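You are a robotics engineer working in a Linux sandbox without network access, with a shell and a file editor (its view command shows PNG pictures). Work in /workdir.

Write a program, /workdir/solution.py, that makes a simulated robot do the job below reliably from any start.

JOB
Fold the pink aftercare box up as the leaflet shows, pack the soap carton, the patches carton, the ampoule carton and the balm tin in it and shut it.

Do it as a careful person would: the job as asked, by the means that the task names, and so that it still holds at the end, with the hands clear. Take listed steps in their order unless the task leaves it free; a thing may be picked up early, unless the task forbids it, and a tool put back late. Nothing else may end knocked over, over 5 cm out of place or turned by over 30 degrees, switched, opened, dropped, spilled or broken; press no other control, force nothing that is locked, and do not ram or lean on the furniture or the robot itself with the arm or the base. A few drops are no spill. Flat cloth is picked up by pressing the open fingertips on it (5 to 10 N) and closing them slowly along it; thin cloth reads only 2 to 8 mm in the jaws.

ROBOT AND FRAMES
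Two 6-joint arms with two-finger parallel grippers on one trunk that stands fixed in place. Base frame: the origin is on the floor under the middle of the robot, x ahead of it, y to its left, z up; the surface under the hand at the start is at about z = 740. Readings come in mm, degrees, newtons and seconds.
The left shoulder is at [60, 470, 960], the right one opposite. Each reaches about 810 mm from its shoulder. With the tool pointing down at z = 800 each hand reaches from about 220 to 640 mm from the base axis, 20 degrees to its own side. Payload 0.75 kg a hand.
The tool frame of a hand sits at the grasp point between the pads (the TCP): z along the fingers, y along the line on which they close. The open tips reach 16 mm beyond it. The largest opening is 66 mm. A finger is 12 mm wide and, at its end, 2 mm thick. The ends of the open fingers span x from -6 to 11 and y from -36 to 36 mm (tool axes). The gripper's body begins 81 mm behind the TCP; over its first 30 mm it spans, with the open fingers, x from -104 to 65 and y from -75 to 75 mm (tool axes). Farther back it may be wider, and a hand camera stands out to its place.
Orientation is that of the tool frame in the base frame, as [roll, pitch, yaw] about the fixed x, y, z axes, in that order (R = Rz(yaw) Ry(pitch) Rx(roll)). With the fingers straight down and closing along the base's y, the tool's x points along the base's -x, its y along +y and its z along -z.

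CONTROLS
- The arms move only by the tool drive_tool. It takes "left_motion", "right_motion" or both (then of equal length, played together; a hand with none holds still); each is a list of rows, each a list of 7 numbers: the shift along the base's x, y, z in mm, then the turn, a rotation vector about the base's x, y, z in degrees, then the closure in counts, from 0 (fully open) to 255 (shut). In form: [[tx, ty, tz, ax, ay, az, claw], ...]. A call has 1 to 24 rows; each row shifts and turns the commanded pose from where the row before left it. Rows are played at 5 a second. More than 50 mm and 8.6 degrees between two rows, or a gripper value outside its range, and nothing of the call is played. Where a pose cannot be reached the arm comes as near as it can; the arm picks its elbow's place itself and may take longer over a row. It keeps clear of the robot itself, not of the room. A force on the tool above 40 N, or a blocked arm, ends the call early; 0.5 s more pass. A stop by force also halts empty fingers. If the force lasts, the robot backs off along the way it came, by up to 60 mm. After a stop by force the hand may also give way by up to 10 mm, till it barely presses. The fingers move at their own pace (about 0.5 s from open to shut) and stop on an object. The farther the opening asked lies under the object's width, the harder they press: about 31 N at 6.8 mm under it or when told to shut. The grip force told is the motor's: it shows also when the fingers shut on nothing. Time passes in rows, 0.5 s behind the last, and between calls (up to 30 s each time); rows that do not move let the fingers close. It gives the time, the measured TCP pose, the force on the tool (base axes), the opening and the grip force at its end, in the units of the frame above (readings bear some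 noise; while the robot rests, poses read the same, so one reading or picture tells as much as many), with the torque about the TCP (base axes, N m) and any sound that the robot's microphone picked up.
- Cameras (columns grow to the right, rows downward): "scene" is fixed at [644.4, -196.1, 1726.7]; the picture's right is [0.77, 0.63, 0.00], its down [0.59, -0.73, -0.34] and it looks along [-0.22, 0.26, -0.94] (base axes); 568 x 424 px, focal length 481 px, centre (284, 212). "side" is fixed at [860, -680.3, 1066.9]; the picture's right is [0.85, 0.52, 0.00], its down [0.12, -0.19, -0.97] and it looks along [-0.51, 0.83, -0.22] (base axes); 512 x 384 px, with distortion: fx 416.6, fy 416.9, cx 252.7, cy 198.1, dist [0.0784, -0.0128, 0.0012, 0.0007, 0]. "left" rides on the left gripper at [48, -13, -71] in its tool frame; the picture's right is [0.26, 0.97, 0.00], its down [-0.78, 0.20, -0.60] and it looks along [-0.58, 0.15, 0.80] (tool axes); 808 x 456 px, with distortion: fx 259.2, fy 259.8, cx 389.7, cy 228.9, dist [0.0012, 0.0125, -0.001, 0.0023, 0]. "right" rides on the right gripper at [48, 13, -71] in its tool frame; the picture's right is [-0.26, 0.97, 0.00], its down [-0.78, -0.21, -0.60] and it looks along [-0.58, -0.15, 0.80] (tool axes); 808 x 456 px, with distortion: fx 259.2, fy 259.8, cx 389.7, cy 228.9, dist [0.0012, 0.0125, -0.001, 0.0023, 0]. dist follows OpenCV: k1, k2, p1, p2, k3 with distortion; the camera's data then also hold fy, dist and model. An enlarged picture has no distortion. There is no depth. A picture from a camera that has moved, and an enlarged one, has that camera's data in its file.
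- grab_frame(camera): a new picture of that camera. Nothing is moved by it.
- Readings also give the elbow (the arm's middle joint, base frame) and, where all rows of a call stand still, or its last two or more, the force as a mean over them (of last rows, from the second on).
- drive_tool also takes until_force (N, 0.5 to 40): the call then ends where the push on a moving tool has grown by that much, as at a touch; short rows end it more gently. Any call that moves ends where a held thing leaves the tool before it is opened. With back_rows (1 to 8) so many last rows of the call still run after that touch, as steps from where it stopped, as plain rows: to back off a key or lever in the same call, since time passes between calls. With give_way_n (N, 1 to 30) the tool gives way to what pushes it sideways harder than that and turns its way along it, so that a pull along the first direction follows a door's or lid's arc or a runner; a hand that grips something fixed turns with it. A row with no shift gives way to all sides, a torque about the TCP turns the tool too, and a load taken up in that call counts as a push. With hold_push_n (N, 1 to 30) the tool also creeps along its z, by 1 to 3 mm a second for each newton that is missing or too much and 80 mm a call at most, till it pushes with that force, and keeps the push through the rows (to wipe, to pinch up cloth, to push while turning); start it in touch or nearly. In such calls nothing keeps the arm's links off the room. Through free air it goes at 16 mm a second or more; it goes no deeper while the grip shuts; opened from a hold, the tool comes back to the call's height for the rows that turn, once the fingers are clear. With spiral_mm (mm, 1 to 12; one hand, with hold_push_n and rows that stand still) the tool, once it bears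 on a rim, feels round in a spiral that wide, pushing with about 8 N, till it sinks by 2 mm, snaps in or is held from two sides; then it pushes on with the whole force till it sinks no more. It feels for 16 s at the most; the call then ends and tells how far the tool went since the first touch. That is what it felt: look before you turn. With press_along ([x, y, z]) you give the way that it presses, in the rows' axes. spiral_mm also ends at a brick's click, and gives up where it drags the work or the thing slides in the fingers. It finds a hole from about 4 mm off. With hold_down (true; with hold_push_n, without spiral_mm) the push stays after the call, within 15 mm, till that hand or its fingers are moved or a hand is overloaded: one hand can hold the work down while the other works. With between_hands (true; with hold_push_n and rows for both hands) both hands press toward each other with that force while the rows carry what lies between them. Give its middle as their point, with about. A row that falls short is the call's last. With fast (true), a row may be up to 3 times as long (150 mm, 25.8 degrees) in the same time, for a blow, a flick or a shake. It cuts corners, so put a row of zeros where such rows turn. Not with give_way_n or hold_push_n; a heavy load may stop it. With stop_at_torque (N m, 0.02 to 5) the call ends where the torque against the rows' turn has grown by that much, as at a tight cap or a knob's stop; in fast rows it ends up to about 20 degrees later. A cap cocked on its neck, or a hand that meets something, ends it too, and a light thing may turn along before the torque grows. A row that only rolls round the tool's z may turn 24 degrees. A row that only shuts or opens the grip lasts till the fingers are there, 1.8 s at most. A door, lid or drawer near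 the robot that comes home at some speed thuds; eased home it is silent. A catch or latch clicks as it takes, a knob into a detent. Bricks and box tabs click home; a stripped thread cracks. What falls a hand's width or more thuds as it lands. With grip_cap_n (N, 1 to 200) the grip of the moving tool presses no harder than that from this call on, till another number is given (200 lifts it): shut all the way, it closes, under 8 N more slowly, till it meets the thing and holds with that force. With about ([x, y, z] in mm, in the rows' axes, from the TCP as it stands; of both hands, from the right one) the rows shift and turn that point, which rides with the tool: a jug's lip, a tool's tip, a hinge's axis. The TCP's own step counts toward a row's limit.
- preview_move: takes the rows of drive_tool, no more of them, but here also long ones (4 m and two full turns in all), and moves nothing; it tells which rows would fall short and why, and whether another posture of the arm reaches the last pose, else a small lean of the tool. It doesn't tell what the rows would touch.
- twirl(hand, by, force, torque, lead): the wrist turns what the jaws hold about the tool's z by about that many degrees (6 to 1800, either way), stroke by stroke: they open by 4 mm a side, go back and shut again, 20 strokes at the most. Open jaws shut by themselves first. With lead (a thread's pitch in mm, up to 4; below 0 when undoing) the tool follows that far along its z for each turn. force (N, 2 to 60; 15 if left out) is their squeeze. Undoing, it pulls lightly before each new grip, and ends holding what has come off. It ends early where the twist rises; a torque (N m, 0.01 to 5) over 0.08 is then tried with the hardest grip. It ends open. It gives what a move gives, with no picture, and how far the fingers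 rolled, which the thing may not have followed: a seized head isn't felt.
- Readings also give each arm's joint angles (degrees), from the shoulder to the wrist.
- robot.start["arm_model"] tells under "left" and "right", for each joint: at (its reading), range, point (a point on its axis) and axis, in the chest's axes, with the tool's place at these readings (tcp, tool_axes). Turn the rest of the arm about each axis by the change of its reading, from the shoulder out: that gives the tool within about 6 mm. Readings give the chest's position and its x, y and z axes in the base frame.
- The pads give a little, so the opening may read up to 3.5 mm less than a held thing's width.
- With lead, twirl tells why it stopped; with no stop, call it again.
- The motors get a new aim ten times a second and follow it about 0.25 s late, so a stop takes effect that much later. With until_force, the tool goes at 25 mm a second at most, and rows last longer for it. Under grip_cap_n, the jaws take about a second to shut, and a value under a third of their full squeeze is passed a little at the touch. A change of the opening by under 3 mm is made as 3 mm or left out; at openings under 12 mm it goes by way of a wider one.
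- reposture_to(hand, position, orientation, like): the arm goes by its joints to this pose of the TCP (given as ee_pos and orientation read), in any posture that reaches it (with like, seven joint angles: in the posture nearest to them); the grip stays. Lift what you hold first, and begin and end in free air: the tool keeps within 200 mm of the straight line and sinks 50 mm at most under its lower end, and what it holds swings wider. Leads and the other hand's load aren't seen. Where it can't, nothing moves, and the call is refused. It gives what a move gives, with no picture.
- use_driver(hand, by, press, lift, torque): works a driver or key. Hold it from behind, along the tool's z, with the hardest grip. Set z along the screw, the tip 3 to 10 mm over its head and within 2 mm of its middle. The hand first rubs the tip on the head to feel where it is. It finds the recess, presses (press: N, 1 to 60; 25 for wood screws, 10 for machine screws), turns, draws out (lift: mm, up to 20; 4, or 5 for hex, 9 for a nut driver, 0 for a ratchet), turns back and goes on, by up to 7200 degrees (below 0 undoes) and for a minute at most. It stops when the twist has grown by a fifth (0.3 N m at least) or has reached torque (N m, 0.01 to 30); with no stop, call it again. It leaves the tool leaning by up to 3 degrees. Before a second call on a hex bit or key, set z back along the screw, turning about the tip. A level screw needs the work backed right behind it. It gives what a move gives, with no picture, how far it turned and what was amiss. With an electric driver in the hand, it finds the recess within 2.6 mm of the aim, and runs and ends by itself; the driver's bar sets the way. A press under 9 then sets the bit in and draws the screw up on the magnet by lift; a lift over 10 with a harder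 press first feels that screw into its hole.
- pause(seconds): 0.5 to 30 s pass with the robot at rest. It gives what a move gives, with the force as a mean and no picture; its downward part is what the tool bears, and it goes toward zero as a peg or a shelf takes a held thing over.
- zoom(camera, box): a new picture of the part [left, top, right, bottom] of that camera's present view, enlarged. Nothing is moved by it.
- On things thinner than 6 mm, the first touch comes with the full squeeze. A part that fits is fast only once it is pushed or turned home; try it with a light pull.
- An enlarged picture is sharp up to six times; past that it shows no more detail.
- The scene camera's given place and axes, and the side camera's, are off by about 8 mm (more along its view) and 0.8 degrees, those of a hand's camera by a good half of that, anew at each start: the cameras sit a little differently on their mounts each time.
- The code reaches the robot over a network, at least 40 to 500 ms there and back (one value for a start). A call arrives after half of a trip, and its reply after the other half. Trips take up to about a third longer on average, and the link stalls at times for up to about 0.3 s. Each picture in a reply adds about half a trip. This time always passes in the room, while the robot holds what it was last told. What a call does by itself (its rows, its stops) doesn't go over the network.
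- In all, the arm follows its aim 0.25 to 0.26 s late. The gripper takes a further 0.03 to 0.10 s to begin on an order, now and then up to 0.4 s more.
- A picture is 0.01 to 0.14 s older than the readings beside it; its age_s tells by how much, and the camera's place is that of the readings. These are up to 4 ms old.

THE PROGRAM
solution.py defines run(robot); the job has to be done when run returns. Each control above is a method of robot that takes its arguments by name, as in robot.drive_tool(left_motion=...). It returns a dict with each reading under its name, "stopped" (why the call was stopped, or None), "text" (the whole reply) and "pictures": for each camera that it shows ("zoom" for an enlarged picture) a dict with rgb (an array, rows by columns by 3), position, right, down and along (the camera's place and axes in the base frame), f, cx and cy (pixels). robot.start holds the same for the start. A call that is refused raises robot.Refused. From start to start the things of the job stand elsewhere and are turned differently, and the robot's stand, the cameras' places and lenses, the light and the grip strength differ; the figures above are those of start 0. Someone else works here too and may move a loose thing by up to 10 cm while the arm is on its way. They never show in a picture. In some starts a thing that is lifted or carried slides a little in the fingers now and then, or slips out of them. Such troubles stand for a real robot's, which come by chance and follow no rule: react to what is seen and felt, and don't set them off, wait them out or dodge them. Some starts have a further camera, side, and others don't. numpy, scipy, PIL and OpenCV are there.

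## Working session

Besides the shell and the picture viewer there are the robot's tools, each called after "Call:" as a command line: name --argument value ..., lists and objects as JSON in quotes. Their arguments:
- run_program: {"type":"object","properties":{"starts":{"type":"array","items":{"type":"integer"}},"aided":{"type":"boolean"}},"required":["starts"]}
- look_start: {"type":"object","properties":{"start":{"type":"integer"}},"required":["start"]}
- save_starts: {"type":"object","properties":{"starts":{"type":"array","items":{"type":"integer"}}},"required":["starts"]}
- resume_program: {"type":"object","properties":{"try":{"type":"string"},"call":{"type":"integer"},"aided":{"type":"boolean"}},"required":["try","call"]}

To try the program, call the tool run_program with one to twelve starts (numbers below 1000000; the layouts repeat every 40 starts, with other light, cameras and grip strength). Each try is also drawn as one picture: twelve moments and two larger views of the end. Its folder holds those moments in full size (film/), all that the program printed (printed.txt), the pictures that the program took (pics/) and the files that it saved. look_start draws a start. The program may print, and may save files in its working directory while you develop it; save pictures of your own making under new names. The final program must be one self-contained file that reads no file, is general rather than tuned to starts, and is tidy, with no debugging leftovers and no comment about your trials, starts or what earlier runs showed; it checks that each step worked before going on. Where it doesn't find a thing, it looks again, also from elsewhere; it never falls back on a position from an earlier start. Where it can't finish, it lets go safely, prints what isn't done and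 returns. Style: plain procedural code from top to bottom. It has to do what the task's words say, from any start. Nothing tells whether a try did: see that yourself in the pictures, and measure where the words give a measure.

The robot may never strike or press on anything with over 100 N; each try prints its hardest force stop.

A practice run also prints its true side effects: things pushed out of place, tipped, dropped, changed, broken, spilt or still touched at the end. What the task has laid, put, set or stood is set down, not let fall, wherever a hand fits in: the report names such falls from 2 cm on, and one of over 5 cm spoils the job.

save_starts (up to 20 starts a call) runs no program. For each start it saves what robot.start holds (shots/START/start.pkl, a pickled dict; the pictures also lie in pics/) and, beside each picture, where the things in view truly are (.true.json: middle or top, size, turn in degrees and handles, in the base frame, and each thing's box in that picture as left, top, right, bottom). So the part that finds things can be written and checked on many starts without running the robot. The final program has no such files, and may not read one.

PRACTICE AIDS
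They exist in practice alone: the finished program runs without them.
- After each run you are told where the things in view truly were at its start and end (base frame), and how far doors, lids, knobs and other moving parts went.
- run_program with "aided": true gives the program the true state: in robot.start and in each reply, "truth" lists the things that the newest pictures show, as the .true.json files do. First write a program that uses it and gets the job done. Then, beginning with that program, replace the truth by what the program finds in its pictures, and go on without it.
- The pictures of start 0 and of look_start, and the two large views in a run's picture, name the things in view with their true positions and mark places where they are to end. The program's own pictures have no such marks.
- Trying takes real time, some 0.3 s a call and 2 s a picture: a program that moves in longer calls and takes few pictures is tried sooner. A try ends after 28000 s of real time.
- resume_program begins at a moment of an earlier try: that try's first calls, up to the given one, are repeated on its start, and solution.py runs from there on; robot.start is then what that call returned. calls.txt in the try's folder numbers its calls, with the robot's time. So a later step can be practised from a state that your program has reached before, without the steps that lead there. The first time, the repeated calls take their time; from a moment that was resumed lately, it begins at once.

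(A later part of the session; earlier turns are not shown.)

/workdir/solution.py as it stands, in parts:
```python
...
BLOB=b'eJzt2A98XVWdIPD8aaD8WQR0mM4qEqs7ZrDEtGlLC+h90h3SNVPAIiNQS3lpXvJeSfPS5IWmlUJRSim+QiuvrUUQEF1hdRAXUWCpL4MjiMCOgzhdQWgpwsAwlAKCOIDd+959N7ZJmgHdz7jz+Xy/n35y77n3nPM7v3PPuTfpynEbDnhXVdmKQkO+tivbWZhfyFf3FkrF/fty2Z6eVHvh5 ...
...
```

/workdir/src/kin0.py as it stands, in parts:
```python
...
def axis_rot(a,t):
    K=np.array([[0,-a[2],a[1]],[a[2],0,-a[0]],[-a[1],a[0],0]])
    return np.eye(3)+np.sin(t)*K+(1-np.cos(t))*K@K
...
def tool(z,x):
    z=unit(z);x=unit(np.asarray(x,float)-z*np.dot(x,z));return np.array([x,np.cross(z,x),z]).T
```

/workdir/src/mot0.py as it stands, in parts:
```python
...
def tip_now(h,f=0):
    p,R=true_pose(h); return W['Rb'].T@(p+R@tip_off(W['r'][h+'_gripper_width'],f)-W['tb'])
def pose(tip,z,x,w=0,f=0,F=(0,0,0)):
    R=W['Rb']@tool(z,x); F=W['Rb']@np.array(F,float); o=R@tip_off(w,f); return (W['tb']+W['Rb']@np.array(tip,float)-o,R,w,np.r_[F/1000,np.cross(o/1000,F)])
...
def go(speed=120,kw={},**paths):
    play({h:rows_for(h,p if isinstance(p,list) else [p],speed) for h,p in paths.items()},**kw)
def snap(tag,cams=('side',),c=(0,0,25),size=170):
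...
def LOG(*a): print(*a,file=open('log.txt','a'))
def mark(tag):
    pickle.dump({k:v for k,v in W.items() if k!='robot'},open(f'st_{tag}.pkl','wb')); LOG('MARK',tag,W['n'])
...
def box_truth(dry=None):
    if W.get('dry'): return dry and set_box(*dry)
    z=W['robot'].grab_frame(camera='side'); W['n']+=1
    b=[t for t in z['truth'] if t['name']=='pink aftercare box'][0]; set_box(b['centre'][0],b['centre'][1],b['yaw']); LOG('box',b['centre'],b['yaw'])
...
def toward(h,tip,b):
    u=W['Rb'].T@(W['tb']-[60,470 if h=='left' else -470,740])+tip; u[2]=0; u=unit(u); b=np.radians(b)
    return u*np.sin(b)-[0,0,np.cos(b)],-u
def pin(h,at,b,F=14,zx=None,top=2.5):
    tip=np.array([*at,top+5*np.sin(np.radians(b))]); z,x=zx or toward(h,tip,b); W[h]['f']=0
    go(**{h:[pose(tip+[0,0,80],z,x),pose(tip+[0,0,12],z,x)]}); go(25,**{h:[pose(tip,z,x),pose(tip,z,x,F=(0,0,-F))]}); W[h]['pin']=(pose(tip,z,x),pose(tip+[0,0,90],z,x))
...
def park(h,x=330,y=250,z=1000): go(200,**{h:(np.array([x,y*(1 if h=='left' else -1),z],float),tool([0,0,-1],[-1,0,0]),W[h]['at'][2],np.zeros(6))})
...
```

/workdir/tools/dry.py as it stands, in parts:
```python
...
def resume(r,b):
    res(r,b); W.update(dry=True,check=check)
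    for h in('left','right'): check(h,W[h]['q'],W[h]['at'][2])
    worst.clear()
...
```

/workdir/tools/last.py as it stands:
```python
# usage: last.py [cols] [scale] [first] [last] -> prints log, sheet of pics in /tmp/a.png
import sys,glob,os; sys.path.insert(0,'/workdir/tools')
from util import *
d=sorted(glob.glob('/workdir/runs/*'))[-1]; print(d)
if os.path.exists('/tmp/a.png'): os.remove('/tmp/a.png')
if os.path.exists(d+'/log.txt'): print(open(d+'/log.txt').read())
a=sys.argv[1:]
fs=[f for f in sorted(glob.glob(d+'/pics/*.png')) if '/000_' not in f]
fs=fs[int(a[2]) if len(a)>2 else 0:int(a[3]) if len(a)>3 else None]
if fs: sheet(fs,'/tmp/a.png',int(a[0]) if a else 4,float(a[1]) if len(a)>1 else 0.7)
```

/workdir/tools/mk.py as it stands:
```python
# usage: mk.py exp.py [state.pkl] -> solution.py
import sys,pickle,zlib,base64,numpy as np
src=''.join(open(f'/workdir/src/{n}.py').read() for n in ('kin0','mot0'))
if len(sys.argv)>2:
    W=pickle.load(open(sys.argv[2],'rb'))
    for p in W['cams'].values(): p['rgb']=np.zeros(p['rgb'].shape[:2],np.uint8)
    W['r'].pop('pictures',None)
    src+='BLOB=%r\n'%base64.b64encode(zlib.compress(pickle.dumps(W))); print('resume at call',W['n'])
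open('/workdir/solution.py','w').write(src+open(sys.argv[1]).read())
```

Call:
resume_program --try "017_start5" --call 38 --aided true

```text
start 5: the program ran to its end; ended at 109 s after 31 calls; force stops 0; side effects: care box is still touched; picture: runs/021_start5/film.png
truly, at the start (base frame, mm): pink aftercare box middle [338.0, 89.0, 741.0], turned -21.0 degrees; soap carton middle [477.0, -87.0, 758.0], turned -48.0 degrees; pink aftercare box inside top [339.0, 91.0, 743.0], turned -21.0 degrees; patches carton middle [626.0, -88.0, 757.0], turned -48.0 degrees; ampoule carton middle [559.0, -13.0, 757.0], turned -48.0 degrees; balm tin middle [544.0, -161.0, 757.0], turned -48.0 degrees; pink aftercare box back wall middle [371.0, 176.0, 741.0], turned to -0.0 degrees (shut 90.0, open 0.0); pink aftercare box front wall middle [306.0, 3.0, 741.0], turned to -0.0 degrees (shut 90.0, open 0.0); pink aftercare box left side middle [233.0, 129.0, 741.0], turned to -0.0 degrees (shut 90.0, open 0.0); pink aftercare box right side middle [443.0, 50.0, 741.0], turned to -0.0 degrees (shut 90.0, open 0.0); pink aftercare box left back ear middle [266.0, 215.0, 741.0], turned to 0.0 degrees (shut 90.0, open 0.0); pink aftercare box wall top middle [295.0, -24.0, 741.0], turned to -0.0 degrees (shut 90.0, open 0.0); pink aftercare box right back ear middle [475.0, 136.0, 741.0], turned to 0.0 degrees (shut 90.0, open 0.0); pink aftercare box left front ear middle [201.0, 42.0, 741.0], turned to -0.0 degrees (shut 90.0, open 0.0); pink aftercare box right front ear middle [410.0, -37.0, 741.0], turned to -0.0 degrees (shut 90.0, open 0.0); pink aftercare box inner wall middle [285.0, -51.0, 741.0], turned to -0.0 degrees (shut 90.0,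 open 0.0)
truly, at the end (base frame, mm): pink aftercare box middle [367.0, 122.0, 741.0], turned -44.0 degrees; soap carton middle [480.0, -94.0, 758.0], turned -46.0 degrees; pink aftercare box inside top [368.0, 123.0, 743.0], turned -44.0 degrees; patches carton middle [628.0, -90.0, 757.0], turned -46.0 degrees; ampoule carton middle [559.0, -18.0, 757.0], turned -46.0 degrees; balm tin middle [549.0, -166.0, 757.0], turned -46.0 degrees; pink aftercare box right side middle [448.0, 45.0, 742.0], turned to 1.3 degrees (shut 90.0, open 0.0); pink aftercare box right front ear middle [384.0, -22.0, 742.0], turned to 0.0 degrees (shut 90.0, open 0.0); pink aftercare box front wall middle [303.0, 55.0, 742.0], turned to 0.4 degrees (shut 90.0, open 0.0); pink aftercare box left side middle [286.0, 199.0, 747.0], turned to 12.8 degrees (shut 90.0, open 0.0); pink aftercare box wall top middle [283.0, 34.0, 742.0], turned to -0.0 degrees (shut 90.0, open 0.0); pink aftercare box right back ear middle [511.0, 111.0, 742.0], turned to 0.0 degrees (shut 90.0, open 0.0); pink aftercare box inner wall middle [263.0, 14.0, 742.0], turned to -0.0 degrees (shut 90.0, open 0.0); pink aftercare box left back ear middle [349.0, 265.0, 747.0], turned to 0.0 degrees (shut 90.0, open 0.0); pink aftercare box back wall middle [430.0, 189.0, 742.0], turned to 0.0 degrees (shut 90.0, open 0.0); pink aftercare box left front ear middle [222.0, 132.0, 747.0], turned to 0.0 degrees (shut 90.0, open 0.0)
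truly, parts that move: pink aftercare box back wall turns from 90 (shut) to 0 (open) degrees: -0 at the start, -0 to -0 on the way, 0 at the end; pink aftercare box front wall turns from 90 (shut) to 0 (open) degrees: -0 at the start, -0 to 0.4 on the way, 0.4 at the end; pink aftercare box left side turns from 90 (shut) to 0 (open) degrees: -0 at the start, -0 to 12.8 on the way, 12.8 at the end; pink aftercare box right side turns from 90 (shut) to 0 (open) degrees: -0 at the start, -0 to 1.3 on the way, 1.3 at the end; pink aftercare box left back ear turns from 90 (shut) to 0 (open) degrees: 0 at the start, 0 to 0 on the way, 0 at the end; pink aftercare box wall top turns from 90 (shut) to 0 (open) degrees: -0 at the start, -0 to -0 on the way, -0 at the end; pink aftercare box right back ear turns from 90 (shut) to 0 (open) degrees: 0 at the start, 0 to 0 on the way, 0 at the end; pink aftercare box left front ear turns from 90 (shut) to 0 (open) degrees: -0 at the start, -0 to -0 on the way, 0 at the end
```

```bash
cd /workdir && python3 tools/last.py 4 0.5 3
```

```text
/workdir/runs/021_start5
box [359.0, 124.0, 742.0] -36.0
box [366.0, 118.0, 742.0] -42.0
MARK canon 50
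down 57 {'box': [366.0, 119.0, 741.0, -42.0, 0]} ('l', [-144.4, 14.8, -0.9], [-1.6, 0.8, 13.3]) ('r', [67.3, -26.7, 5.2], [-1.9, -1.7, 16.5])
in 59 {'box': [365.0, 122.0, 741.0, -43.0, 0]} ('l', [-139.5, 13.7, 0.7], [-3.7, 3.9, 2.0]) ('r', [64.1, -25.8, 5.5], [2.8, -3.9, 15.7])
MARK in 59
90 62 {'box': [367.0, 122.0, 741.0, -44.0, 0], 'rs': 1, 'ls': 13} ('l', [-91.5, 14.7, 38.6], [-4.0, 2.8, 2.1]) ('r', [64.4, -25.8, 5.5], [2.2, -3.6, 14.3])
rel 64 {'box': [367.0, 122.0, 741.0, -44.0, 0], 'rs': 1, 'ls': 13} ('l', [-123.6, 15.2, 52.5], [4.1, -4.2, -3.9]) ('r', [64.3, -25.8, 5.4], [4.0, 2.1, 16.1])
112 66 {'box': [367.0, 122.0, 741.0, -44.0, 0], 'rs': 1, 'ls': 13} ('l', [-77.8, 14.1, 35.8], [-3.7, 3.3, 0.9]) ('r', [64.3, -25.8, 5.4], [4.2, 1.6, 15.3])
rel 69 {'box': [367.0, 122.0, 741.0, -44.0, 0], 'rs': 1, 'ls': 13} ('l', [-122.0, 14.6, 97.3], [2.9, -2.8, -2.5]) ('r', [64.3, -25.7, 5.4], [4.6, 2.0, 15.7])
MARK ls 69
```

View /tmp/a.png

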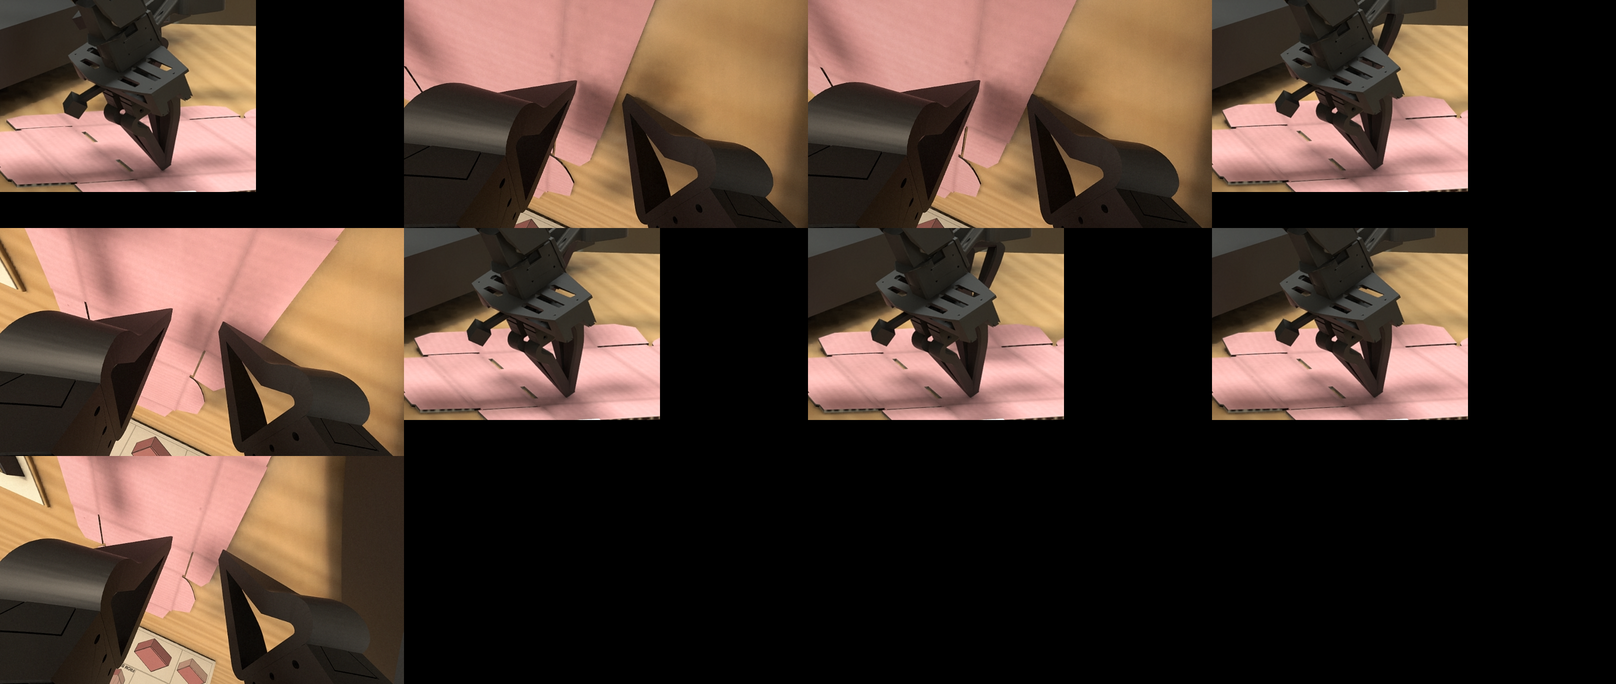

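```bash
cd /workdir && cat > exp/e2.py <<'E'
def main(robot):
    resume(robot,BLOB)
    b=np.radians(14); z=[np.sin(b),0,-np.cos(b)]; x=[0,-1,0]; f=W['left']['f']; tip=np.array([65,-25,4.8]); zx=toward('right',tip,28)
    def P(t,r,Fr=0,Ft=0,dx=-4,dz=0):
        t=np.radians(t); c,s=np.cos(t),np.sin(t); return pose([-86.5+dx-r*c-1.2*s,15,1.2+r*s-1.2*c+dz],z,x,40,f,(Fr*c+Ft*s,0,-Fr*s+Ft*c))
    go(left=[P(0,50,6,-2)])
    go(100,left=[P(12,49,7,1),P(25,48,7,2),P(36,47,6,2),P(46,46,5,2)]); snap(45,('side','left'),(-90,0,25),130)
    go(60,left=[P(46,62),P(5,62)]); snap('rel',('left',))
    go(60,left=[P(20,50,2,0,dz=-11),P(30,48,3,1,dz=-11),P(45,48,3,2,dz=-11),P(60,48,2,2,dz=-10),P(75,39,0,2),P(90,38,0,2)],right=[pose(tip+[-5,0,0],*zx,F=(-2,0,-12))]); snap(90,('side','left'),(-90,0,25),130)
    go(40,left=[P(55,42)]); snap('rel',('side',),(-90,0,25),130)
    go(40,left=[P(90,38,0,2),P(112,38,0,2)]); snap(112,('side',),(-90,0,25),130)
    go(40,left=[P(80,38),P(75,100)]); snap('rel',('side','left'),(-90,0,25),130); mark('ls')
E
python3 tools/mk.py exp/e2.py runs/021_start5/st_in.pkl && python3 tools/dry.py
```

```text
resume at call 59
  call 60 {'lplat': 10}
  call 61 {'lplat': 14}
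45   call 62 {'lplat': 3}
rel   call 63 {'lplat': 8}
90 rel 112 rel 
```

Call:
resume_program --try "021_start5" --call 59 --aided true

```text
start 5: the program ran to its end; ended at 112 s after 16 calls; force stops 0; side effects: care box is still touched; picture: runs/022_start5/film.png
truly, at the start (base frame, mm): pink aftercare box middle [338.0, 89.0, 741.0], turned -21.0 degrees; soap carton middle [477.0, -87.0, 758.0], turned -48.0 degrees; pink aftercare box inside top [339.0, 91.0, 743.0], turned -21.0 degrees; patches carton middle [626.0, -88.0, 757.0], turned -48.0 degrees; ampoule carton middle [559.0, -13.0, 757.0], turned -48.0 degrees; balm tin middle [544.0, -161.0, 757.0], turned -48.0 degrees; pink aftercare box back wall middle [371.0, 176.0, 741.0], turned to -0.0 degrees (shut 90.0, open 0.0); pink aftercare box front wall middle [306.0, 3.0, 741.0], turned to -0.0 degrees (shut 90.0, open 0.0); pink aftercare box left side middle [233.0, 129.0, 741.0], turned to -0.0 degrees (shut 90.0, open 0.0); pink aftercare box right side middle [443.0, 50.0, 741.0], turned to -0.0 degrees (shut 90.0, open 0.0); pink aftercare box left back ear middle [266.0, 215.0, 741.0], turned to 0.0 degrees (shut 90.0, open 0.0); pink aftercare box wall top middle [295.0, -24.0, 741.0], turned to -0.0 degrees (shut 90.0, open 0.0); pink aftercare box right back ear middle [475.0, 136.0, 741.0], turned to 0.0 degrees (shut 90.0, open 0.0); pink aftercare box left front ear middle [201.0, 42.0, 741.0], turned to -0.0 degrees (shut 90.0, open 0.0); pink aftercare box right front ear middle [410.0, -37.0, 741.0], turned to -0.0 degrees (shut 90.0, open 0.0); pink aftercare box inner wall middle [285.0, -51.0, 741.0], turned to -0.0 degrees (shut 90.0,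 open 0.0)
truly, at the end (base frame, mm): pink aftercare box middle [365.0, 122.0, 741.0], turned -43.0 degrees; soap carton middle [480.0, -94.0, 758.0], turned -46.0 degrees; pink aftercare box inside top [367.0, 123.0, 743.0], turned -43.0 degrees; patches carton middle [628.0, -90.0, 757.0], turned -46.0 degrees; ampoule carton middle [559.0, -18.0, 757.0], turned -46.0 degrees; balm tin middle [549.0, -166.0, 757.0], turned -46.0 degrees; pink aftercare box right side middle [447.0, 45.0, 742.0], turned to 0.1 degrees (shut 90.0, open 0.0); pink aftercare box right front ear middle [384.0, -22.0, 742.0], turned to 0.0 degrees (shut 90.0, open 0.0); pink aftercare box front wall middle [302.0, 54.0, 742.0], turned to 0.0 degrees (shut 90.0, open 0.0); pink aftercare box wall top middle [283.0, 33.0, 742.0], turned to -0.0 degrees (shut 90.0, open 0.0); pink aftercare box left side middle [283.0, 198.0, 742.0], turned to 0.0 degrees (shut 90.0, open 0.0); pink aftercare box right back ear middle [510.0, 113.0, 742.0], turned to 0.0 degrees (shut 90.0, open 0.0); pink aftercare box inner wall middle [263.0, 13.0, 742.0], turned to -0.0 degrees (shut 90.0, open 0.0); pink aftercare box left back ear middle [346.0, 265.0, 742.0], turned to 0.0 degrees (shut 90.0, open 0.0); pink aftercare box back wall middle [428.0, 189.0, 741.0], turned to 0.0 degrees (shut 90.0, open 0.0); pink aftercare box left front ear middle [220.0, 131.0, 742.0], turned to 0.0 degrees (shut 90.0, open 0.0)
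truly, parts that move: pink aftercare box back wall turns from 90 (shut) to 0 (open) degrees: -0 at the start, -0 to -0 on the way, 0 at the end; pink aftercare box front wall turns from 90 (shut) to 0 (open) degrees: -0 at the start, -0 to -0 on the way, 0 at the end; pink aftercare box left side turns from 90 (shut) to 0 (open) degrees: -0 at the start, -0 to -0 on the way, 0 at the end; pink aftercare box right side turns from 90 (shut) to 0 (open) degrees: -0 at the start, -0 to 0.1 on the way, 0.1 at the end; pink aftercare box left back ear turns from 90 (shut) to 0 (open) degrees: 0 at the start, 0 to 0 on the way, 0 at the end; pink aftercare box wall top turns from 90 (shut) to 0 (open) degrees: -0 at the start, -0 to -0 on the way, -0 at the end; pink aftercare box right back ear turns from 90 (shut) to 0 (open) degrees: 0 at the start, 0 to 0 on the way, 0 at the end; pink aftercare box left front ear turns from 90 (shut) to 0 (open) degrees: -0 at the start, -0 to -0 on the way, 0 at the end
```

```bash
cd /workdir && python3 tools/last.py 5 0.4 0
```

```text
/workdir/runs/022_start5
45 63 {'box': [366.0, 122.0, 741.0, -43.0, 0]} ('l', [-117.7, 14.7, 37.6], [-1.8, 0.0, -3.9]) ('r', [63.9, -25.6, 5.4], [2.9, -3.3, 14.7])
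rel 65 {'box': [365.0, 122.0, 741.0, -43.0, 0]} ('l', [-155.3, 15.1, 3.6], [2.2, -0.7, 2.9]) ('r', [63.9, -25.6, 5.4], [4.1, -3.0, 14.6])
90 68 {'box': [365.0, 122.0, 741.0, -43.0, 0]} ('l', [-90.7, 13.9, 38.7], [-4.0, 2.9, 0.7]) ('r', [63.8, -25.6, 5.4], [2.0, -1.3, 15.0])
rel 70 {'box': [365.0, 122.0, 741.0, -43.0, 0]} ('l', [-115.7, 14.5, 35.2], [4.3, -3.1, -3.2]) ('r', [63.8, -25.6, 5.4], [1.3, -1.2, 14.8])
112 72 {'box': [365.0, 122.0, 741.0, -43.0, 0]} ('l', [-76.6, 15.4, 36.0], [-4.5, 3.6, 1.5]) ('r', [63.8, -25.6, 5.4], [3.0, -1.0, 15.0])
rel 75 {'box': [365.0, 122.0, 741.0, -43.0, 0]} ('l', [-119.4, 14.4, 97.4], [3.9, -4.8, -1.6]) ('r', [63.7, -25.7, 5.4], [1.9, -1.1, 13.9])
MARK ls 75
```

View /tmp/a.png

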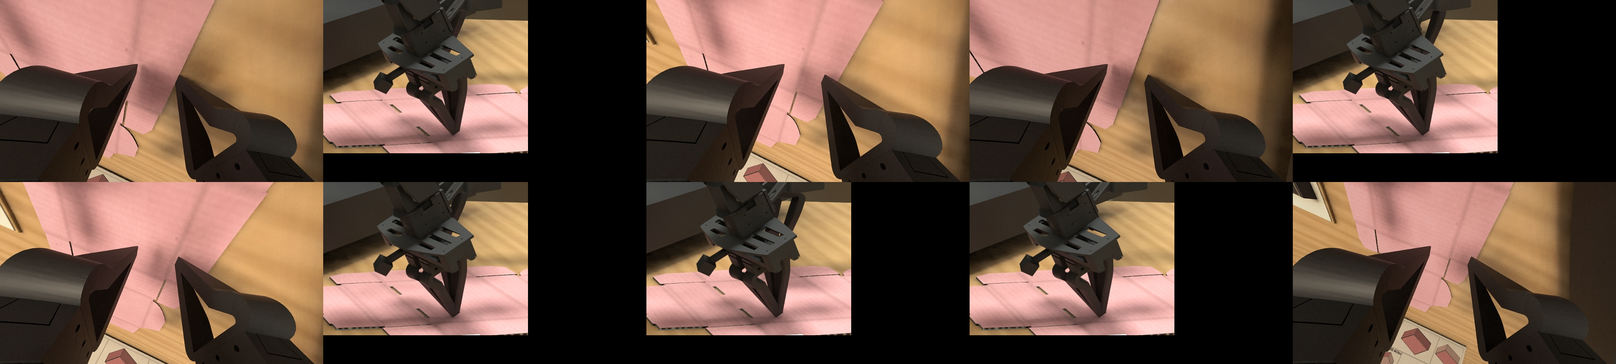

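```bash
cd /workdir
cat >> src/mot0.py <<'E'
def pincher(h,hinge,d,xs,lean=0):
    """pose maker: inner tip a inside the hinge, hand tilted by t (outer finger rises)"""
    d=np.array([*d,0.]); x=np.cross([0,0,1],d)*xs; R0=tool([0,0,-1],x); f=-int(np.sign(R0[:,1]@d)); W[h]['f']=f; R0=R0@axis_rot([0,1,0],np.radians(lean))
    def P(t,w,N=0,a=7,up=0):
        R=axis_rot(np.cross(d,[0,0,1]),np.radians(t))@R0; return pose(np.array([*hinge,2.5+up])-a*d,R[:,2],R[:,0],w,f,(0,0,-N))
    return P,f
def width_for(th,t,a,L=49.7):
    th,t=np.radians([th,t]); e=np.array([L*np.cos(th)+1.2*np.sin(th)+a,L*np.sin(th)-1.2*np.cos(th)-1.3])
    return e@[np.cos(t),np.sin(t)]-0.105*(e@[-np.sin(t),np.cos(t)])
def G(h): LOG('   grip',W['r'][h+'_gripper_width'],W['r'][h+'_grip_force'])
def pinch(h,P,f,L=49.7,a=7,top=45,w=64):
    g=lambda v,p,**k: go(v,k,**{h:p})
    g(120,[P(3,w,0,a,50),P(3,w,0,a,10)]); g(20,[P(3,w,0,a),P(3,w,12,a)]); zi=tip_now(h,f)[2]; e1=tip_now(h,-f)[2]-zi-w*np.sin(np.radians(3))
    g(20,[P(-2.3,w,12,a),P(-7,w,12,a,5.3)]); zo=tip_now(h,-f)[2]; e2=zo-tip_now(h,f)[2]+w*np.sin(np.radians(7))
    t=np.degrees((zo-zi-(e1+e2)/2)/w)-0.5; LOG('V',round(zi,1),round(zo,1),round(e1,1),round(e2,1),round(t,1))
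    g(20,[P(t,w,20,a)]); W[h]['claw']=255
    g(30,[P(t,L+a+1,20,a)]*2,grip_cap_n=7); G(h)
    g(100,[P(top,L+a-2,20,a)]); G(h); W[h]['claw']=0
E
cat > exp/e3.py <<'E'
def main(robot):
    resume(robot,BLOB); park('right'); h='left'; C=(-90,0,25)
    P,f=pincher(h,(-86.5,0),(-1,0),1)
    pinch(h,P,f); snap('s1',('side','left'),C,110)
    go(left=[P(45,66,15),P(0,66,15)]); snap('rel',('left',))
    w=width_for(30,0,7)-3
    go(left=[P(0,w,15),P(0,w,15),P(40,w-5,15)]); G(h); snap('s2',('side','left'),C,110)
    go(left=[P(40,66,10),P(15,66,10)]); snap('rel',('left',)); mark('s2')
    go(40,left=[P(15,66,0),P(15,66,0,7,6),P(15,66,0,26,6),P(15,66,0,26),P(15,66,12,26)])
    go(left=[P(15,width_for(85,15,26),12,26),P(38,width_for(112,38,26),12,26)]); G(h); snap('s3',('side','left'),C,110)
    go(left=[P(38,50,12,26),P(5,50,12,26),P(5,50,0,26),P(5,50,0,26,70)]); snap('rel',('side','left'),C,110); mark('ls')
E
python3 tools/mk.py exp/e3.py runs/021_start5/st_canon.pkl && python3 tools/dry.py
```

```text
resume at call 50
  call 54 {'lplat': 17}
V   call 55 {'lplat': 19}
   grip    grip s1 rel    grip s2 rel    grip s3 rel 
```

Call:
resume_program --try "021_start5" --call 50 --aided true

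```text
start 5: the program ran to its end; ended at 116 s after 21 calls; force stops 0; side effects: none; picture: runs/023_start5/film.png
truly, at the start (base frame, mm): pink aftercare box middle [338.0, 89.0, 741.0], turned -21.0 degrees; soap carton middle [477.0, -87.0, 758.0], turned -48.0 degrees; pink aftercare box inside top [339.0, 91.0, 743.0], turned -21.0 degrees; patches carton middle [626.0, -88.0, 757.0], turned -48.0 degrees; ampoule carton middle [559.0, -13.0, 757.0], turned -48.0 degrees; balm tin middle [544.0, -161.0, 757.0], turned -48.0 degrees; pink aftercare box back wall middle [371.0, 176.0, 741.0], turned to -0.0 degrees (shut 90.0, open 0.0); pink aftercare box front wall middle [306.0, 3.0, 741.0], turned to -0.0 degrees (shut 90.0, open 0.0); pink aftercare box left side middle [233.0, 129.0, 741.0], turned to -0.0 degrees (shut 90.0, open 0.0); pink aftercare box right side middle [443.0, 50.0, 741.0], turned to -0.0 degrees (shut 90.0, open 0.0); pink aftercare box left back ear middle [266.0, 215.0, 741.0], turned to 0.0 degrees (shut 90.0, open 0.0); pink aftercare box wall top middle [295.0, -24.0, 741.0], turned to -0.0 degrees (shut 90.0, open 0.0); pink aftercare box right back ear middle [475.0, 136.0, 741.0], turned to 0.0 degrees (shut 90.0, open 0.0); pink aftercare box left front ear middle [201.0, 42.0, 741.0], turned to -0.0 degrees (shut 90.0, open 0.0); pink aftercare box right front ear middle [410.0, -37.0, 741.0], turned to -0.0 degrees (shut 90.0, open 0.0); pink aftercare box inner wall middle [285.0, -51.0, 741.0], turned to -0.0 degrees (shut 90.0, open 0.0)
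truly, at the end (base frame, mm): pink aftercare box middle [384.0, 103.0, 742.0], turned -42.0 degrees; soap carton middle [480.0, -94.0, 758.0], turned -46.0 degrees; pink aftercare box inside top [386.0, 104.0, 743.0], turned -42.0 degrees; patches carton middle [628.0, -90.0, 757.0], turned -46.0 degrees; ampoule carton middle [559.0, -18.0, 757.0], turned -46.0 degrees; balm tin middle [549.0, -166.0, 757.0], turned -46.0 degrees; pink aftercare box left side middle [303.0, 177.0, 751.0], turned to 22.2 degrees (shut 90.0, open 0.0); pink aftercare box left back ear middle [364.0, 245.0, 751.0], turned to 0.0 degrees (shut 90.0, open 0.0); pink aftercare box left front ear middle [241.0, 108.0, 751.0], turned to 0.0 degrees (shut 90.0, open 0.0); pink aftercare box back wall middle [446.0, 172.0, 742.0], turned to 0.0 degrees (shut 90.0, open 0.0); pink aftercare box front wall middle [323.0, 34.0, 742.0], turned to 0.1 degrees (shut 90.0, open 0.0); pink aftercare box wall top middle [303.0, 13.0, 742.0], turned to -0.0 degrees (shut 90.0, open 0.0); pink aftercare box left lid wing middle [431.0, 306.0, 742.0], turned to 0.2 degrees (shut 90.0, open 0.0); pink aftercare box inner wall middle [284.0, -8.0, 742.0], turned to -0.0 degrees (shut 90.0, open 0.0); pink aftercare box lid middle [504.0, 236.0, 742.0], turned to -0.0 degrees (shut 90.0, open 0.0); pink aftercare box right side middle [468.0, 28.0, 742.0], turned to 0.0 degrees (shut 90.0, open 0.0)
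truly, parts that move: pink aftercare box back wall turns from 90 (shut) to 0 (open) degrees: -0 at the start, -0 to -0 on the way, 0 at the end; pink aftercare box front wall turns from 90 (shut) to 0 (open) degrees: -0 at the start, -0 to 0.1 on the way, 0.1 at the end; pink aftercare box left side turns from 90 (shut) to 0 (open) degrees: -0 at the start, -0 to 63.6 on the way, 22.2 at the end; pink aftercare box right side turns from 90 (shut) to 0 (open) degrees: -0 at the start, -0 to 0.1 on the way, 0 at the end; pink aftercare box left back ear turns from 90 (shut) to 0 (open) degrees: 0 at the start, 0 to 0 on the way, 0 at the end; pink aftercare box wall top turns from 90 (shut) to 0 (open) degrees: -0 at the start, -0 to -0 on the way, -0 at the end; pink aftercare box right back ear turns from 90 (shut) to 0 (open) degrees: 0 at the start, 0 to 0 on the way, 0 at the end; pink aftercare box left front ear turns from 90 (shut) to 0 (open) degrees: -0 at the start, -0 to -0 on the way, 0 at the end
STOP 71 stopped in row 10 (left hand): the held thing left the tool; the commanded pose is now the measured one
```

```bash
cd /workdir && python3 tools/last.py 5 0.4 1
```

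```text
/workdir/runs/023_start5
V 1.5 -1.2 0.1 0.7 -3.2
   grip 54.8 1.5
   grip 51.2 5.0
s1 59 {'box': [365.0, 119.0, 741.0, -43.0, 0], 'ls': 52} ('l', [-83.5, -0.5, 2.9], [-5.9, 5.3, 21.6]) ('r', [216.9, -302.8, 243.9], [4.8, 3.6, 0.7])
rel 61 {'box': [365.0, 119.0, 741.0, -43.0, 0], 'ls': 22} ('l', [-84.1, -0.0, 1.5], [3.9, -2.8, 6.6]) ('r', [216.8, -302.8, 243.9], [3.8, 3.8, 0.1])
   grip 47.2 7.4
s2 64 {'box': [365.0, 118.0, 741.0, -43.0, 0], 'ls': 64} ('l', [-82.8, -0.7, 2.8], [-9.6, 9.6, 24.1]) ('r', [216.8, -302.8, 243.9], [4.7, 4.0, 0.3])
rel 66 {'box': [367.0, 117.0, 741.0, -43.0, 0], 'ls': 30} ('l', [-81.1, 0.0, 2.0], [4.3, -5.0, 1.2]) ('r', [216.8, -302.8, 243.9], [4.3, 3.9, 0.4])
MARK s2 66
   grip 59.4 7.2
s3 70 {'box': [379.0, 106.0, 741.0, -43.0, 0], 'ls': 53} ('l', [-53.1, 0.2, 2.3], [-9.2, 9.5, 26.3]) ('r', [216.9, -302.9, 243.9], [4.9, 3.0, 0.9])
STOP 71 stopped in row 10 (left hand): the held thing left the tool; the commanded pose is now the measured one
```

View /tmp/a.png

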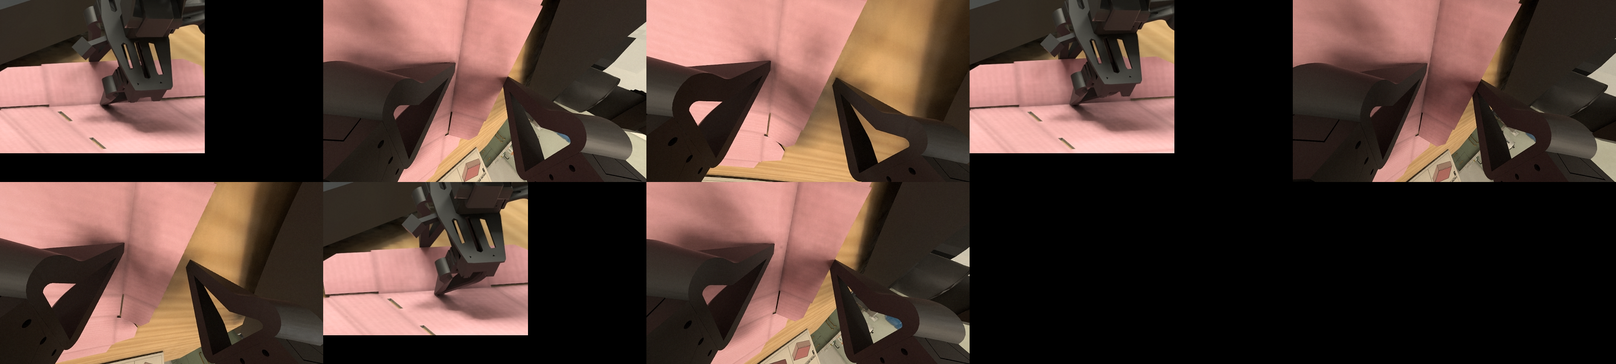

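```bash
cd /workdir && cat > exp/e4.py <<'E'
def main(robot):
    resume(robot,BLOB); h='left'; C=(-70,0,25)
    P,f=pincher(h,(-86.5,0),(-1,0),1); go(left=[P(15,66,0),P(15,66,0,7,70)]); box_truth()
    x=[0,-1,0]; f=W[h]['f']=int(np.sign(-tool([.2,0,-1],x)[2,1]))
    def P(t,r,Fr=0,Ft=0,dz=0,b=12,w=50):
        t,b=np.radians([t,b]); c,s=np.cos(t),np.sin(t); return pose([-86.5-r*c-1.2*s,15,1.2+r*s-1.2*c+dz],[np.sin(b),0,-np.cos(b)],x,w,f,(Fr*c+Ft*s,0,-Fr*s+Ft*c))
    go(left=[P(30,56,dz=40),P(30,54,dz=-15)]); pin('right',(70,-30),28,16)
    go(60,left=[P(30,48,2,1,dz=-15),P(45,48,2,2,dz=-15),P(60,48,1,3,dz=-13),P(75,39,0,3),P(90,38,0,4)]); snap(90,('side',),C,130)
    go(60,left=[P(70,38,0,1),P(45,55,dz=-12)]); snap('rel',('side',),C,130)
    go(60,left=[P(60,48,1,2,dz=-13),P(75,39,0,3),P(90,38,0,4)]); robot.pause(seconds=20); W['n']+=1; snap(90,('side',),C,130)
    go(60,left=[P(70,38,0,1),P(45,55,dz=-12)]); snap('rel20s',('side',),C,130)
    for top in (120,150):
        go(60,left=[P(75,39,0,2,b=20,w=20),P(90,38,0,3,b=25,w=0)]+[P(t,38,0,t/22,b=25,w=0) for t in range(105,top+1,15)]); snap(top,('side',),C,130)
        go(60,left=[P(t,38,0,1,b=25,w=0) for t in range(top-15,80,-15)]+[P(60,45,b=20,w=20)]); snap('rel',('side',),C,130)
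    robot.pause(seconds=30); W['n']+=1; snap('later',('side',),C,130); mark('ls')
E
python3 tools/mk.py exp/e4.py runs/023_start5/st_s2.pkl && python3 tools/dry.py 2>&1 | tail -22; sed -i 's/    def reposture_to(s,\*\*k): return W\[.r.\]/&\n    def pause(s,**k): return W["r"]/' tools/dry.py; python3 tools/dry.py
```

```text
resume at call 66
90 rel Traceback (most recent call last):
  File "/workdir/tools/dry.py", line 40, in <module>
    W.update(dry=True,check=check); G['run'](Fake()); print()
                                    ~~~~~~~~^^^^^^^^
  File "<string>", line 125, in run
  File "<string>", line 166, in main
AttributeError: 'Fake' object has no attribute 'pause'
90 rel 90 rel20s   call 76 {'lpitch': 6}
120   call 77 {'lpitch': 6}
rel   call 78 {'lpitch': 6}
150   call 79 {'lpitch': 6}
rel later 
```

```bash
cd /workdir && sed -i 's/b=25/b=20/g; s/b=20,w=20/b=17,w=20/g' exp/e4.py && python3 tools/mk.py exp/e4.py runs/023_start5/st_s2.pkl && python3 tools/dry.py
```

```text
resume at call 66
90 rel 90 rel20s 120 rel 150 rel later 
```

Call:
resume_program --try "023_start5" --call 66 --aided true

```text
start 5: the program ran to its end; ended at 154 s after 19 calls; force stops 1, the hardest at 41 N; side effects: care box is still touched; care box left side is still touched; picture: runs/024_start5/film.png
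truly, at the start (base frame, mm): pink aftercare box middle [338.0, 89.0, 741.0], turned -21.0 degrees; soap carton middle [477.0, -87.0, 758.0], turned -48.0 degrees; pink aftercare box inside top [339.0, 91.0, 743.0], turned -21.0 degrees; patches carton middle [626.0, -88.0, 757.0], turned -48.0 degrees; ampoule carton middle [559.0, -13.0, 757.0], turned -48.0 degrees; balm tin middle [544.0, -161.0, 757.0], turned -48.0 degrees; pink aftercare box back wall middle [371.0, 176.0, 741.0], turned to -0.0 degrees (shut 90.0, open 0.0); pink aftercare box front wall middle [306.0, 3.0, 741.0], turned to -0.0 degrees (shut 90.0, open 0.0); pink aftercare box left side middle [233.0, 129.0, 741.0], turned to -0.0 degrees (shut 90.0, open 0.0); pink aftercare box right side middle [443.0, 50.0, 741.0], turned to -0.0 degrees (shut 90.0, open 0.0); pink aftercare box left back ear middle [266.0, 215.0, 741.0], turned to 0.0 degrees (shut 90.0, open 0.0); pink aftercare box wall top middle [295.0, -24.0, 741.0], turned to -0.0 degrees (shut 90.0, open 0.0); pink aftercare box right back ear middle [475.0, 136.0, 741.0], turned to 0.0 degrees (shut 90.0, open 0.0); pink aftercare box left front ear middle [201.0, 42.0, 741.0], turned to -0.0 degrees (shut 90.0, open 0.0); pink aftercare box right front ear middle [410.0, -37.0, 741.0], turned to -0.0 degrees (shut 90.0, open 0.0); pink aftercare box inner wall middle [285.0, -51.0, 741.0], turned to -0.0 degrees (shut 90.0, open 0.0)
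truly, at the end (base frame, mm): pink aftercare box middle [370.0, 117.0, 741.0], turned -44.0 degrees; soap carton middle [480.0, -94.0, 758.0], turned -46.0 degrees; pink aftercare box inside top [371.0, 119.0, 743.0], turned -44.0 degrees; patches carton middle [628.0, -90.0, 757.0], turned -46.0 degrees; ampoule carton middle [559.0, -18.0, 757.0], turned -46.0 degrees; balm tin middle [549.0, -166.0, 757.0], turned -46.0 degrees; pink aftercare box left side middle [317.0, 169.0, 764.0], turned to 118.8 degrees (shut 90.0, open 0.0); pink aftercare box right side middle [450.0, 39.0, 742.0], turned to 1.3 degrees (shut 90.0, open 0.0); pink aftercare box right front ear middle [385.0, -27.0, 742.0], turned to 0.0 degrees (shut 90.0, open 0.0); pink aftercare box left back ear middle [381.0, 235.0, 764.0], turned to 0.0 degrees (shut 90.0, open 0.0); pink aftercare box front wall middle [305.0, 51.0, 742.0], turned to 0.1 degrees (shut 90.0, open 0.0); pink aftercare box left front ear middle [252.0, 103.0, 764.0], turned to 0.0 degrees (shut 90.0, open 0.0); pink aftercare box wall top middle [285.0, 31.0, 742.0], turned to -0.0 degrees (shut 90.0, open 0.0); pink aftercare box back wall middle [434.0, 183.0, 742.0], turned to 0.0 degrees (shut 90.0, open 0.0); pink aftercare box inner wall middle [265.0, 11.0, 742.0], turned to -0.0 degrees (shut 90.0, open 0.0); pink aftercare box right back ear middle [514.0, 105.0, 742.0], turned to 0.0 degrees (shut 90.0, open 0.0)
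truly, parts that move: pink aftercare box back wall turns from 90 (shut) to 0 (open) degrees: -0 at the start, -0 to 0.1 on the way, 0 at the end; pink aftercare box front wall turns from 90 (shut) to 0 (open) degrees: -0 at the start, -0 to 0.1 on the way, 0.1 at the end; pink aftercare box left side turns from 90 (shut) to 0 (open) degrees: -0 at the start, -0 to 119 on the way, 118.8 at the end; pink aftercare box right side turns from 90 (shut) to 0 (open) degrees: -0 at the start, -0 to 1.4 on the way, 1.3 at the end; pink aftercare box left back ear turns from 90 (shut) to 0 (open) degrees: 0 at the start, 0 to 0 on the way, 0 at the end; pink aftercare box wall top turns from 90 (shut) to 0 (open) degrees: -0 at the start, -0 to -0 on the way, -0 at the end; pink aftercare box right back ear turns from 90 (shut) to 0 (open) degrees: 0 at the start, 0 to 0 on the way, 0 at the end; pink aftercare box left front ear turns from 90 (shut) to 0 (open) degrees: -0 at the start, -0 to -0 on the way, 0 at the end
STOP 85 stopped in row 8 (left hand): the force on the tool passed its limit at 41 N (the readings are from after the stop); the commanded pose is now the measured one
```

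```bash
cd /workdir && python3 tools/last.py 5 0.5 1
```

```text
/workdir/runs/024_start5
box [367.0, 117.0, 742.0] -43.0
90 73 {'box': [368.0, 118.0, 742.0, -43.0, 0], 'ls': 88, 'rs': 1} ('l', [-88.2, 15.8, 36.7], [-7.0, 7.1, 0.2]) ('r', [69.4, -32.1, 5.1], [-0.2, 1.5, 18.0])
rel 75 {'box': [368.0, 118.0, 741.0, -43.0, 0], 'ls': 44, 'rs': 1} ('l', [-125.7, 15.9, 28.8], [4.9, -3.6, -2.4]) ('r', [69.5, -32.2, 5.0], [-0.3, -0.7, 19.1])
90 78 {'box': [369.0, 118.0, 742.0, -44.0, 0], 'ls': 88, 'rs': 1} ('l', [-88.5, 15.2, 37.8], [-6.2, 5.3, 0.7]) ('r', [69.6, -32.1, 5.0], [-0.1, -1.8, 18.9])
rel20s 80 {'box': [369.0, 118.0, 741.0, -44.0, 0], 'ls': 50, 'rs': 1} ('l', [-125.0, 15.4, 28.0], [3.8, -2.4, -2.6]) ('r', [70.3, -32.0, 5.2], [0.6, -1.1, 19.6])
120 82 {'box': [369.0, 118.0, 741.0, -44.0, 0], 'ls': 103, 'rs': 1} ('l', [-79.6, 14.7, 28.6], [-6.4, 7.2, 3.2]) ('r', [70.4, -32.0, 5.1], [1.0, -0.6, 19.5])
rel 84 {'box': [370.0, 118.0, 741.0, -44.0, 0], 'ls': 58, 'rs': 1} ('l', [-112.0, 13.6, 40.2], [3.9, -3.8, -3.0]) ('r', [70.6, -32.0, 5.2], [-0.8, -0.6, 19.4])
STOP 85 stopped in row 8 (left hand): the force on the tool passed its limit at 41 N (the readings are from after the stop); the commanded pose is now the measured one
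```

View /tmp/a.png

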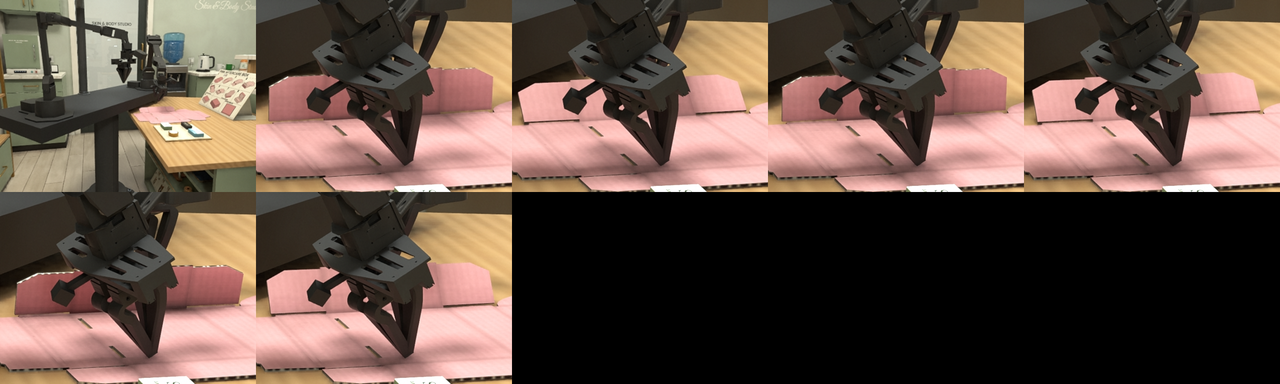

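```bash
cd /workdir
cat > exp/e4.py <<'E'
def wait(s):
    for i in range(0,s,30): W['robot'].pause(seconds=min(30,s-i)); W['n']+=1
def main(robot):
    resume(robot,BLOB); h='left'; C=(-70,0,25)
    P,f=pincher(h,(-86.5,0),(-1,0),1); go(left=[P(15,66,0),P(15,66,0,7,70)]); box_truth()
    x=[0,-1,0]; f=W[h]['f']=int(np.sign(-tool([.2,0,-1],x)[2,1]))
    def P(t,r,Fr=0,Ft=0,dz=0,b=12,w=50):
        t,b=np.radians([t,b]); c,s=np.cos(t),np.sin(t); return pose([-86.5-r*c-1.2*s,15,1.2+r*s-1.2*c+dz],[np.sin(b),0,-np.cos(b)],x,w,f,(Fr*c+Ft*s,0,-Fr*s+Ft*c))
    go(left=[P(30,56,dz=40),P(30,54,dz=-15)]); pin('right',(70,-30),28,16)
    go(60,left=[P(30,48,2,1,dz=-15),P(45,48,2,2,dz=-15),P(60,48,1,3,dz=-13)])
    for T in (0,10,30,60,120):
        go(60,left=[P(75,41,0,2),P(90,42,0,4),P(105,42,0,5),P(120,42,0,7)]); t=time.time()
        if T: wait(T)
        snap('hold%d'%T,('side',),C,130)
        go(60,left=[P(100,42,0,2),P(75,42),P(55,48)]); snap('rel',('side',),C,130)
    wait(60); snap('later',('side',),C,130); mark('ls')
E
python3 tools/mk.py exp/e4.py runs/023_start5/st_s2.pkl && python3 tools/dry.py
```

```text
resume at call 66
  call 72 {'hands': 24}
hold0 rel   call 74 {'hands': 24}
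hold10 rel   call 77 {'hands': 24}
hold30 rel   call 80 {'hands': 24}
hold60 rel   call 84 {'hands': 24}
hold120 rel later 
```

Call:
resume_program --try "023_start5" --call 66 --aided true

```text
start 5: the program ran to its end; ended at 427 s after 37 calls; force stops 0; side effects: care box is still touched; picture: runs/025_start5/film.png
truly, at the start (base frame, mm): pink aftercare box middle [338.0, 89.0, 741.0], turned -21.0 degrees; soap carton middle [477.0, -87.0, 758.0], turned -48.0 degrees; pink aftercare box inside top [339.0, 91.0, 743.0], turned -21.0 degrees; patches carton middle [626.0, -88.0, 757.0], turned -48.0 degrees; ampoule carton middle [559.0, -13.0, 757.0], turned -48.0 degrees; balm tin middle [544.0, -161.0, 757.0], turned -48.0 degrees; pink aftercare box back wall middle [371.0, 176.0, 741.0], turned to -0.0 degrees (shut 90.0, open 0.0); pink aftercare box front wall middle [306.0, 3.0, 741.0], turned to -0.0 degrees (shut 90.0, open 0.0); pink aftercare box left side middle [233.0, 129.0, 741.0], turned to -0.0 degrees (shut 90.0, open 0.0); pink aftercare box right side middle [443.0, 50.0, 741.0], turned to -0.0 degrees (shut 90.0, open 0.0); pink aftercare box left back ear middle [266.0, 215.0, 741.0], turned to 0.0 degrees (shut 90.0, open 0.0); pink aftercare box wall top middle [295.0, -24.0, 741.0], turned to -0.0 degrees (shut 90.0, open 0.0); pink aftercare box right back ear middle [475.0, 136.0, 741.0], turned to 0.0 degrees (shut 90.0, open 0.0); pink aftercare box left front ear middle [201.0, 42.0, 741.0], turned to -0.0 degrees (shut 90.0, open 0.0); pink aftercare box right front ear middle [410.0, -37.0, 741.0], turned to -0.0 degrees (shut 90.0, open 0.0); pink aftercare box inner wall middle [285.0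, -51.0, 741.0], turned to -0.0 degrees (shut 90.0, open 0.0)
truly, at the end (base frame, mm): pink aftercare box middle [370.0, 117.0, 741.0], turned -45.0 degrees; soap carton middle [480.0, -94.0, 758.0], turned -46.0 degrees; pink aftercare box inside top [371.0, 118.0, 743.0], turned -45.0 degrees; patches carton middle [628.0, -90.0, 757.0], turned -46.0 degrees; ampoule carton middle [559.0, -18.0, 757.0], turned -46.0 degrees; balm tin middle [549.0, -166.0, 757.0], turned -46.0 degrees; pink aftercare box left side middle [303.0, 184.0, 766.0], turned to 72.5 degrees (shut 90.0, open 0.0); pink aftercare box right side middle [449.0, 38.0, 742.0], turned to 1.2 degrees (shut 90.0, open 0.0); pink aftercare box right front ear middle [384.0, -27.0, 742.0], turned to 0.0 degrees (shut 90.0, open 0.0); pink aftercare box left back ear middle [368.0, 249.0, 766.0], turned to 0.0 degrees (shut 90.0, open 0.0); pink aftercare box front wall middle [305.0, 52.0, 742.0], turned to 0.2 degrees (shut 90.0, open 0.0); pink aftercare box left front ear middle [238.0, 118.0, 766.0], turned to 0.0 degrees (shut 90.0, open 0.0); pink aftercare box wall top middle [284.0, 31.0, 742.0], turned to -0.0 degrees (shut 90.0, open 0.0); pink aftercare box inner wall middle [264.0, 11.0, 742.0], turned to -0.0 degrees (shut 90.0, open 0.0); pink aftercare box right back ear middle [514.0, 103.0, 742.0], turned to 0.0 degrees (shut 90.0, open 0.0); pink aftercare box back wall middle [435.0, 182.0, 741.0], turned to 0.0 degrees (shut 90.0, open 0.0)
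truly, parts that move: pink aftercare box back wall turns from 90 (shut) to 0 (open) degrees: -0 at the start, -0 to 0.1 on the way, 0 at the end; pink aftercare box front wall turns from 90 (shut) to 0 (open) degrees: -0 at the start, -0 to 0.3 on the way, 0.2 at the end; pink aftercare box left side turns from 90 (shut) to 0 (open) degrees: -0 at the start, -0 to 123.1 on the way, 72.5 at the end; pink aftercare box right side turns from 90 (shut) to 0 (open) degrees: -0 at the start, -0 to 1.3 on the way, 1.2 at the end; pink aftercare box left back ear turns from 90 (shut) to 0 (open) degrees: 0 at the start, 0 to 0 on the way, 0 at the end; pink aftercare box wall top turns from 90 (shut) to 0 (open) degrees: -0 at the start, -0 to -0 on the way, -0 at the end; pink aftercare box right back ear turns from 90 (shut) to 0 (open) degrees: 0 at the start, 0 to 0 on the way, 0 at the end; pink aftercare box left front ear turns from 90 (shut) to 0 (open) degrees: -0 at the start, -0 to -0 on the way, 0 at the end
```

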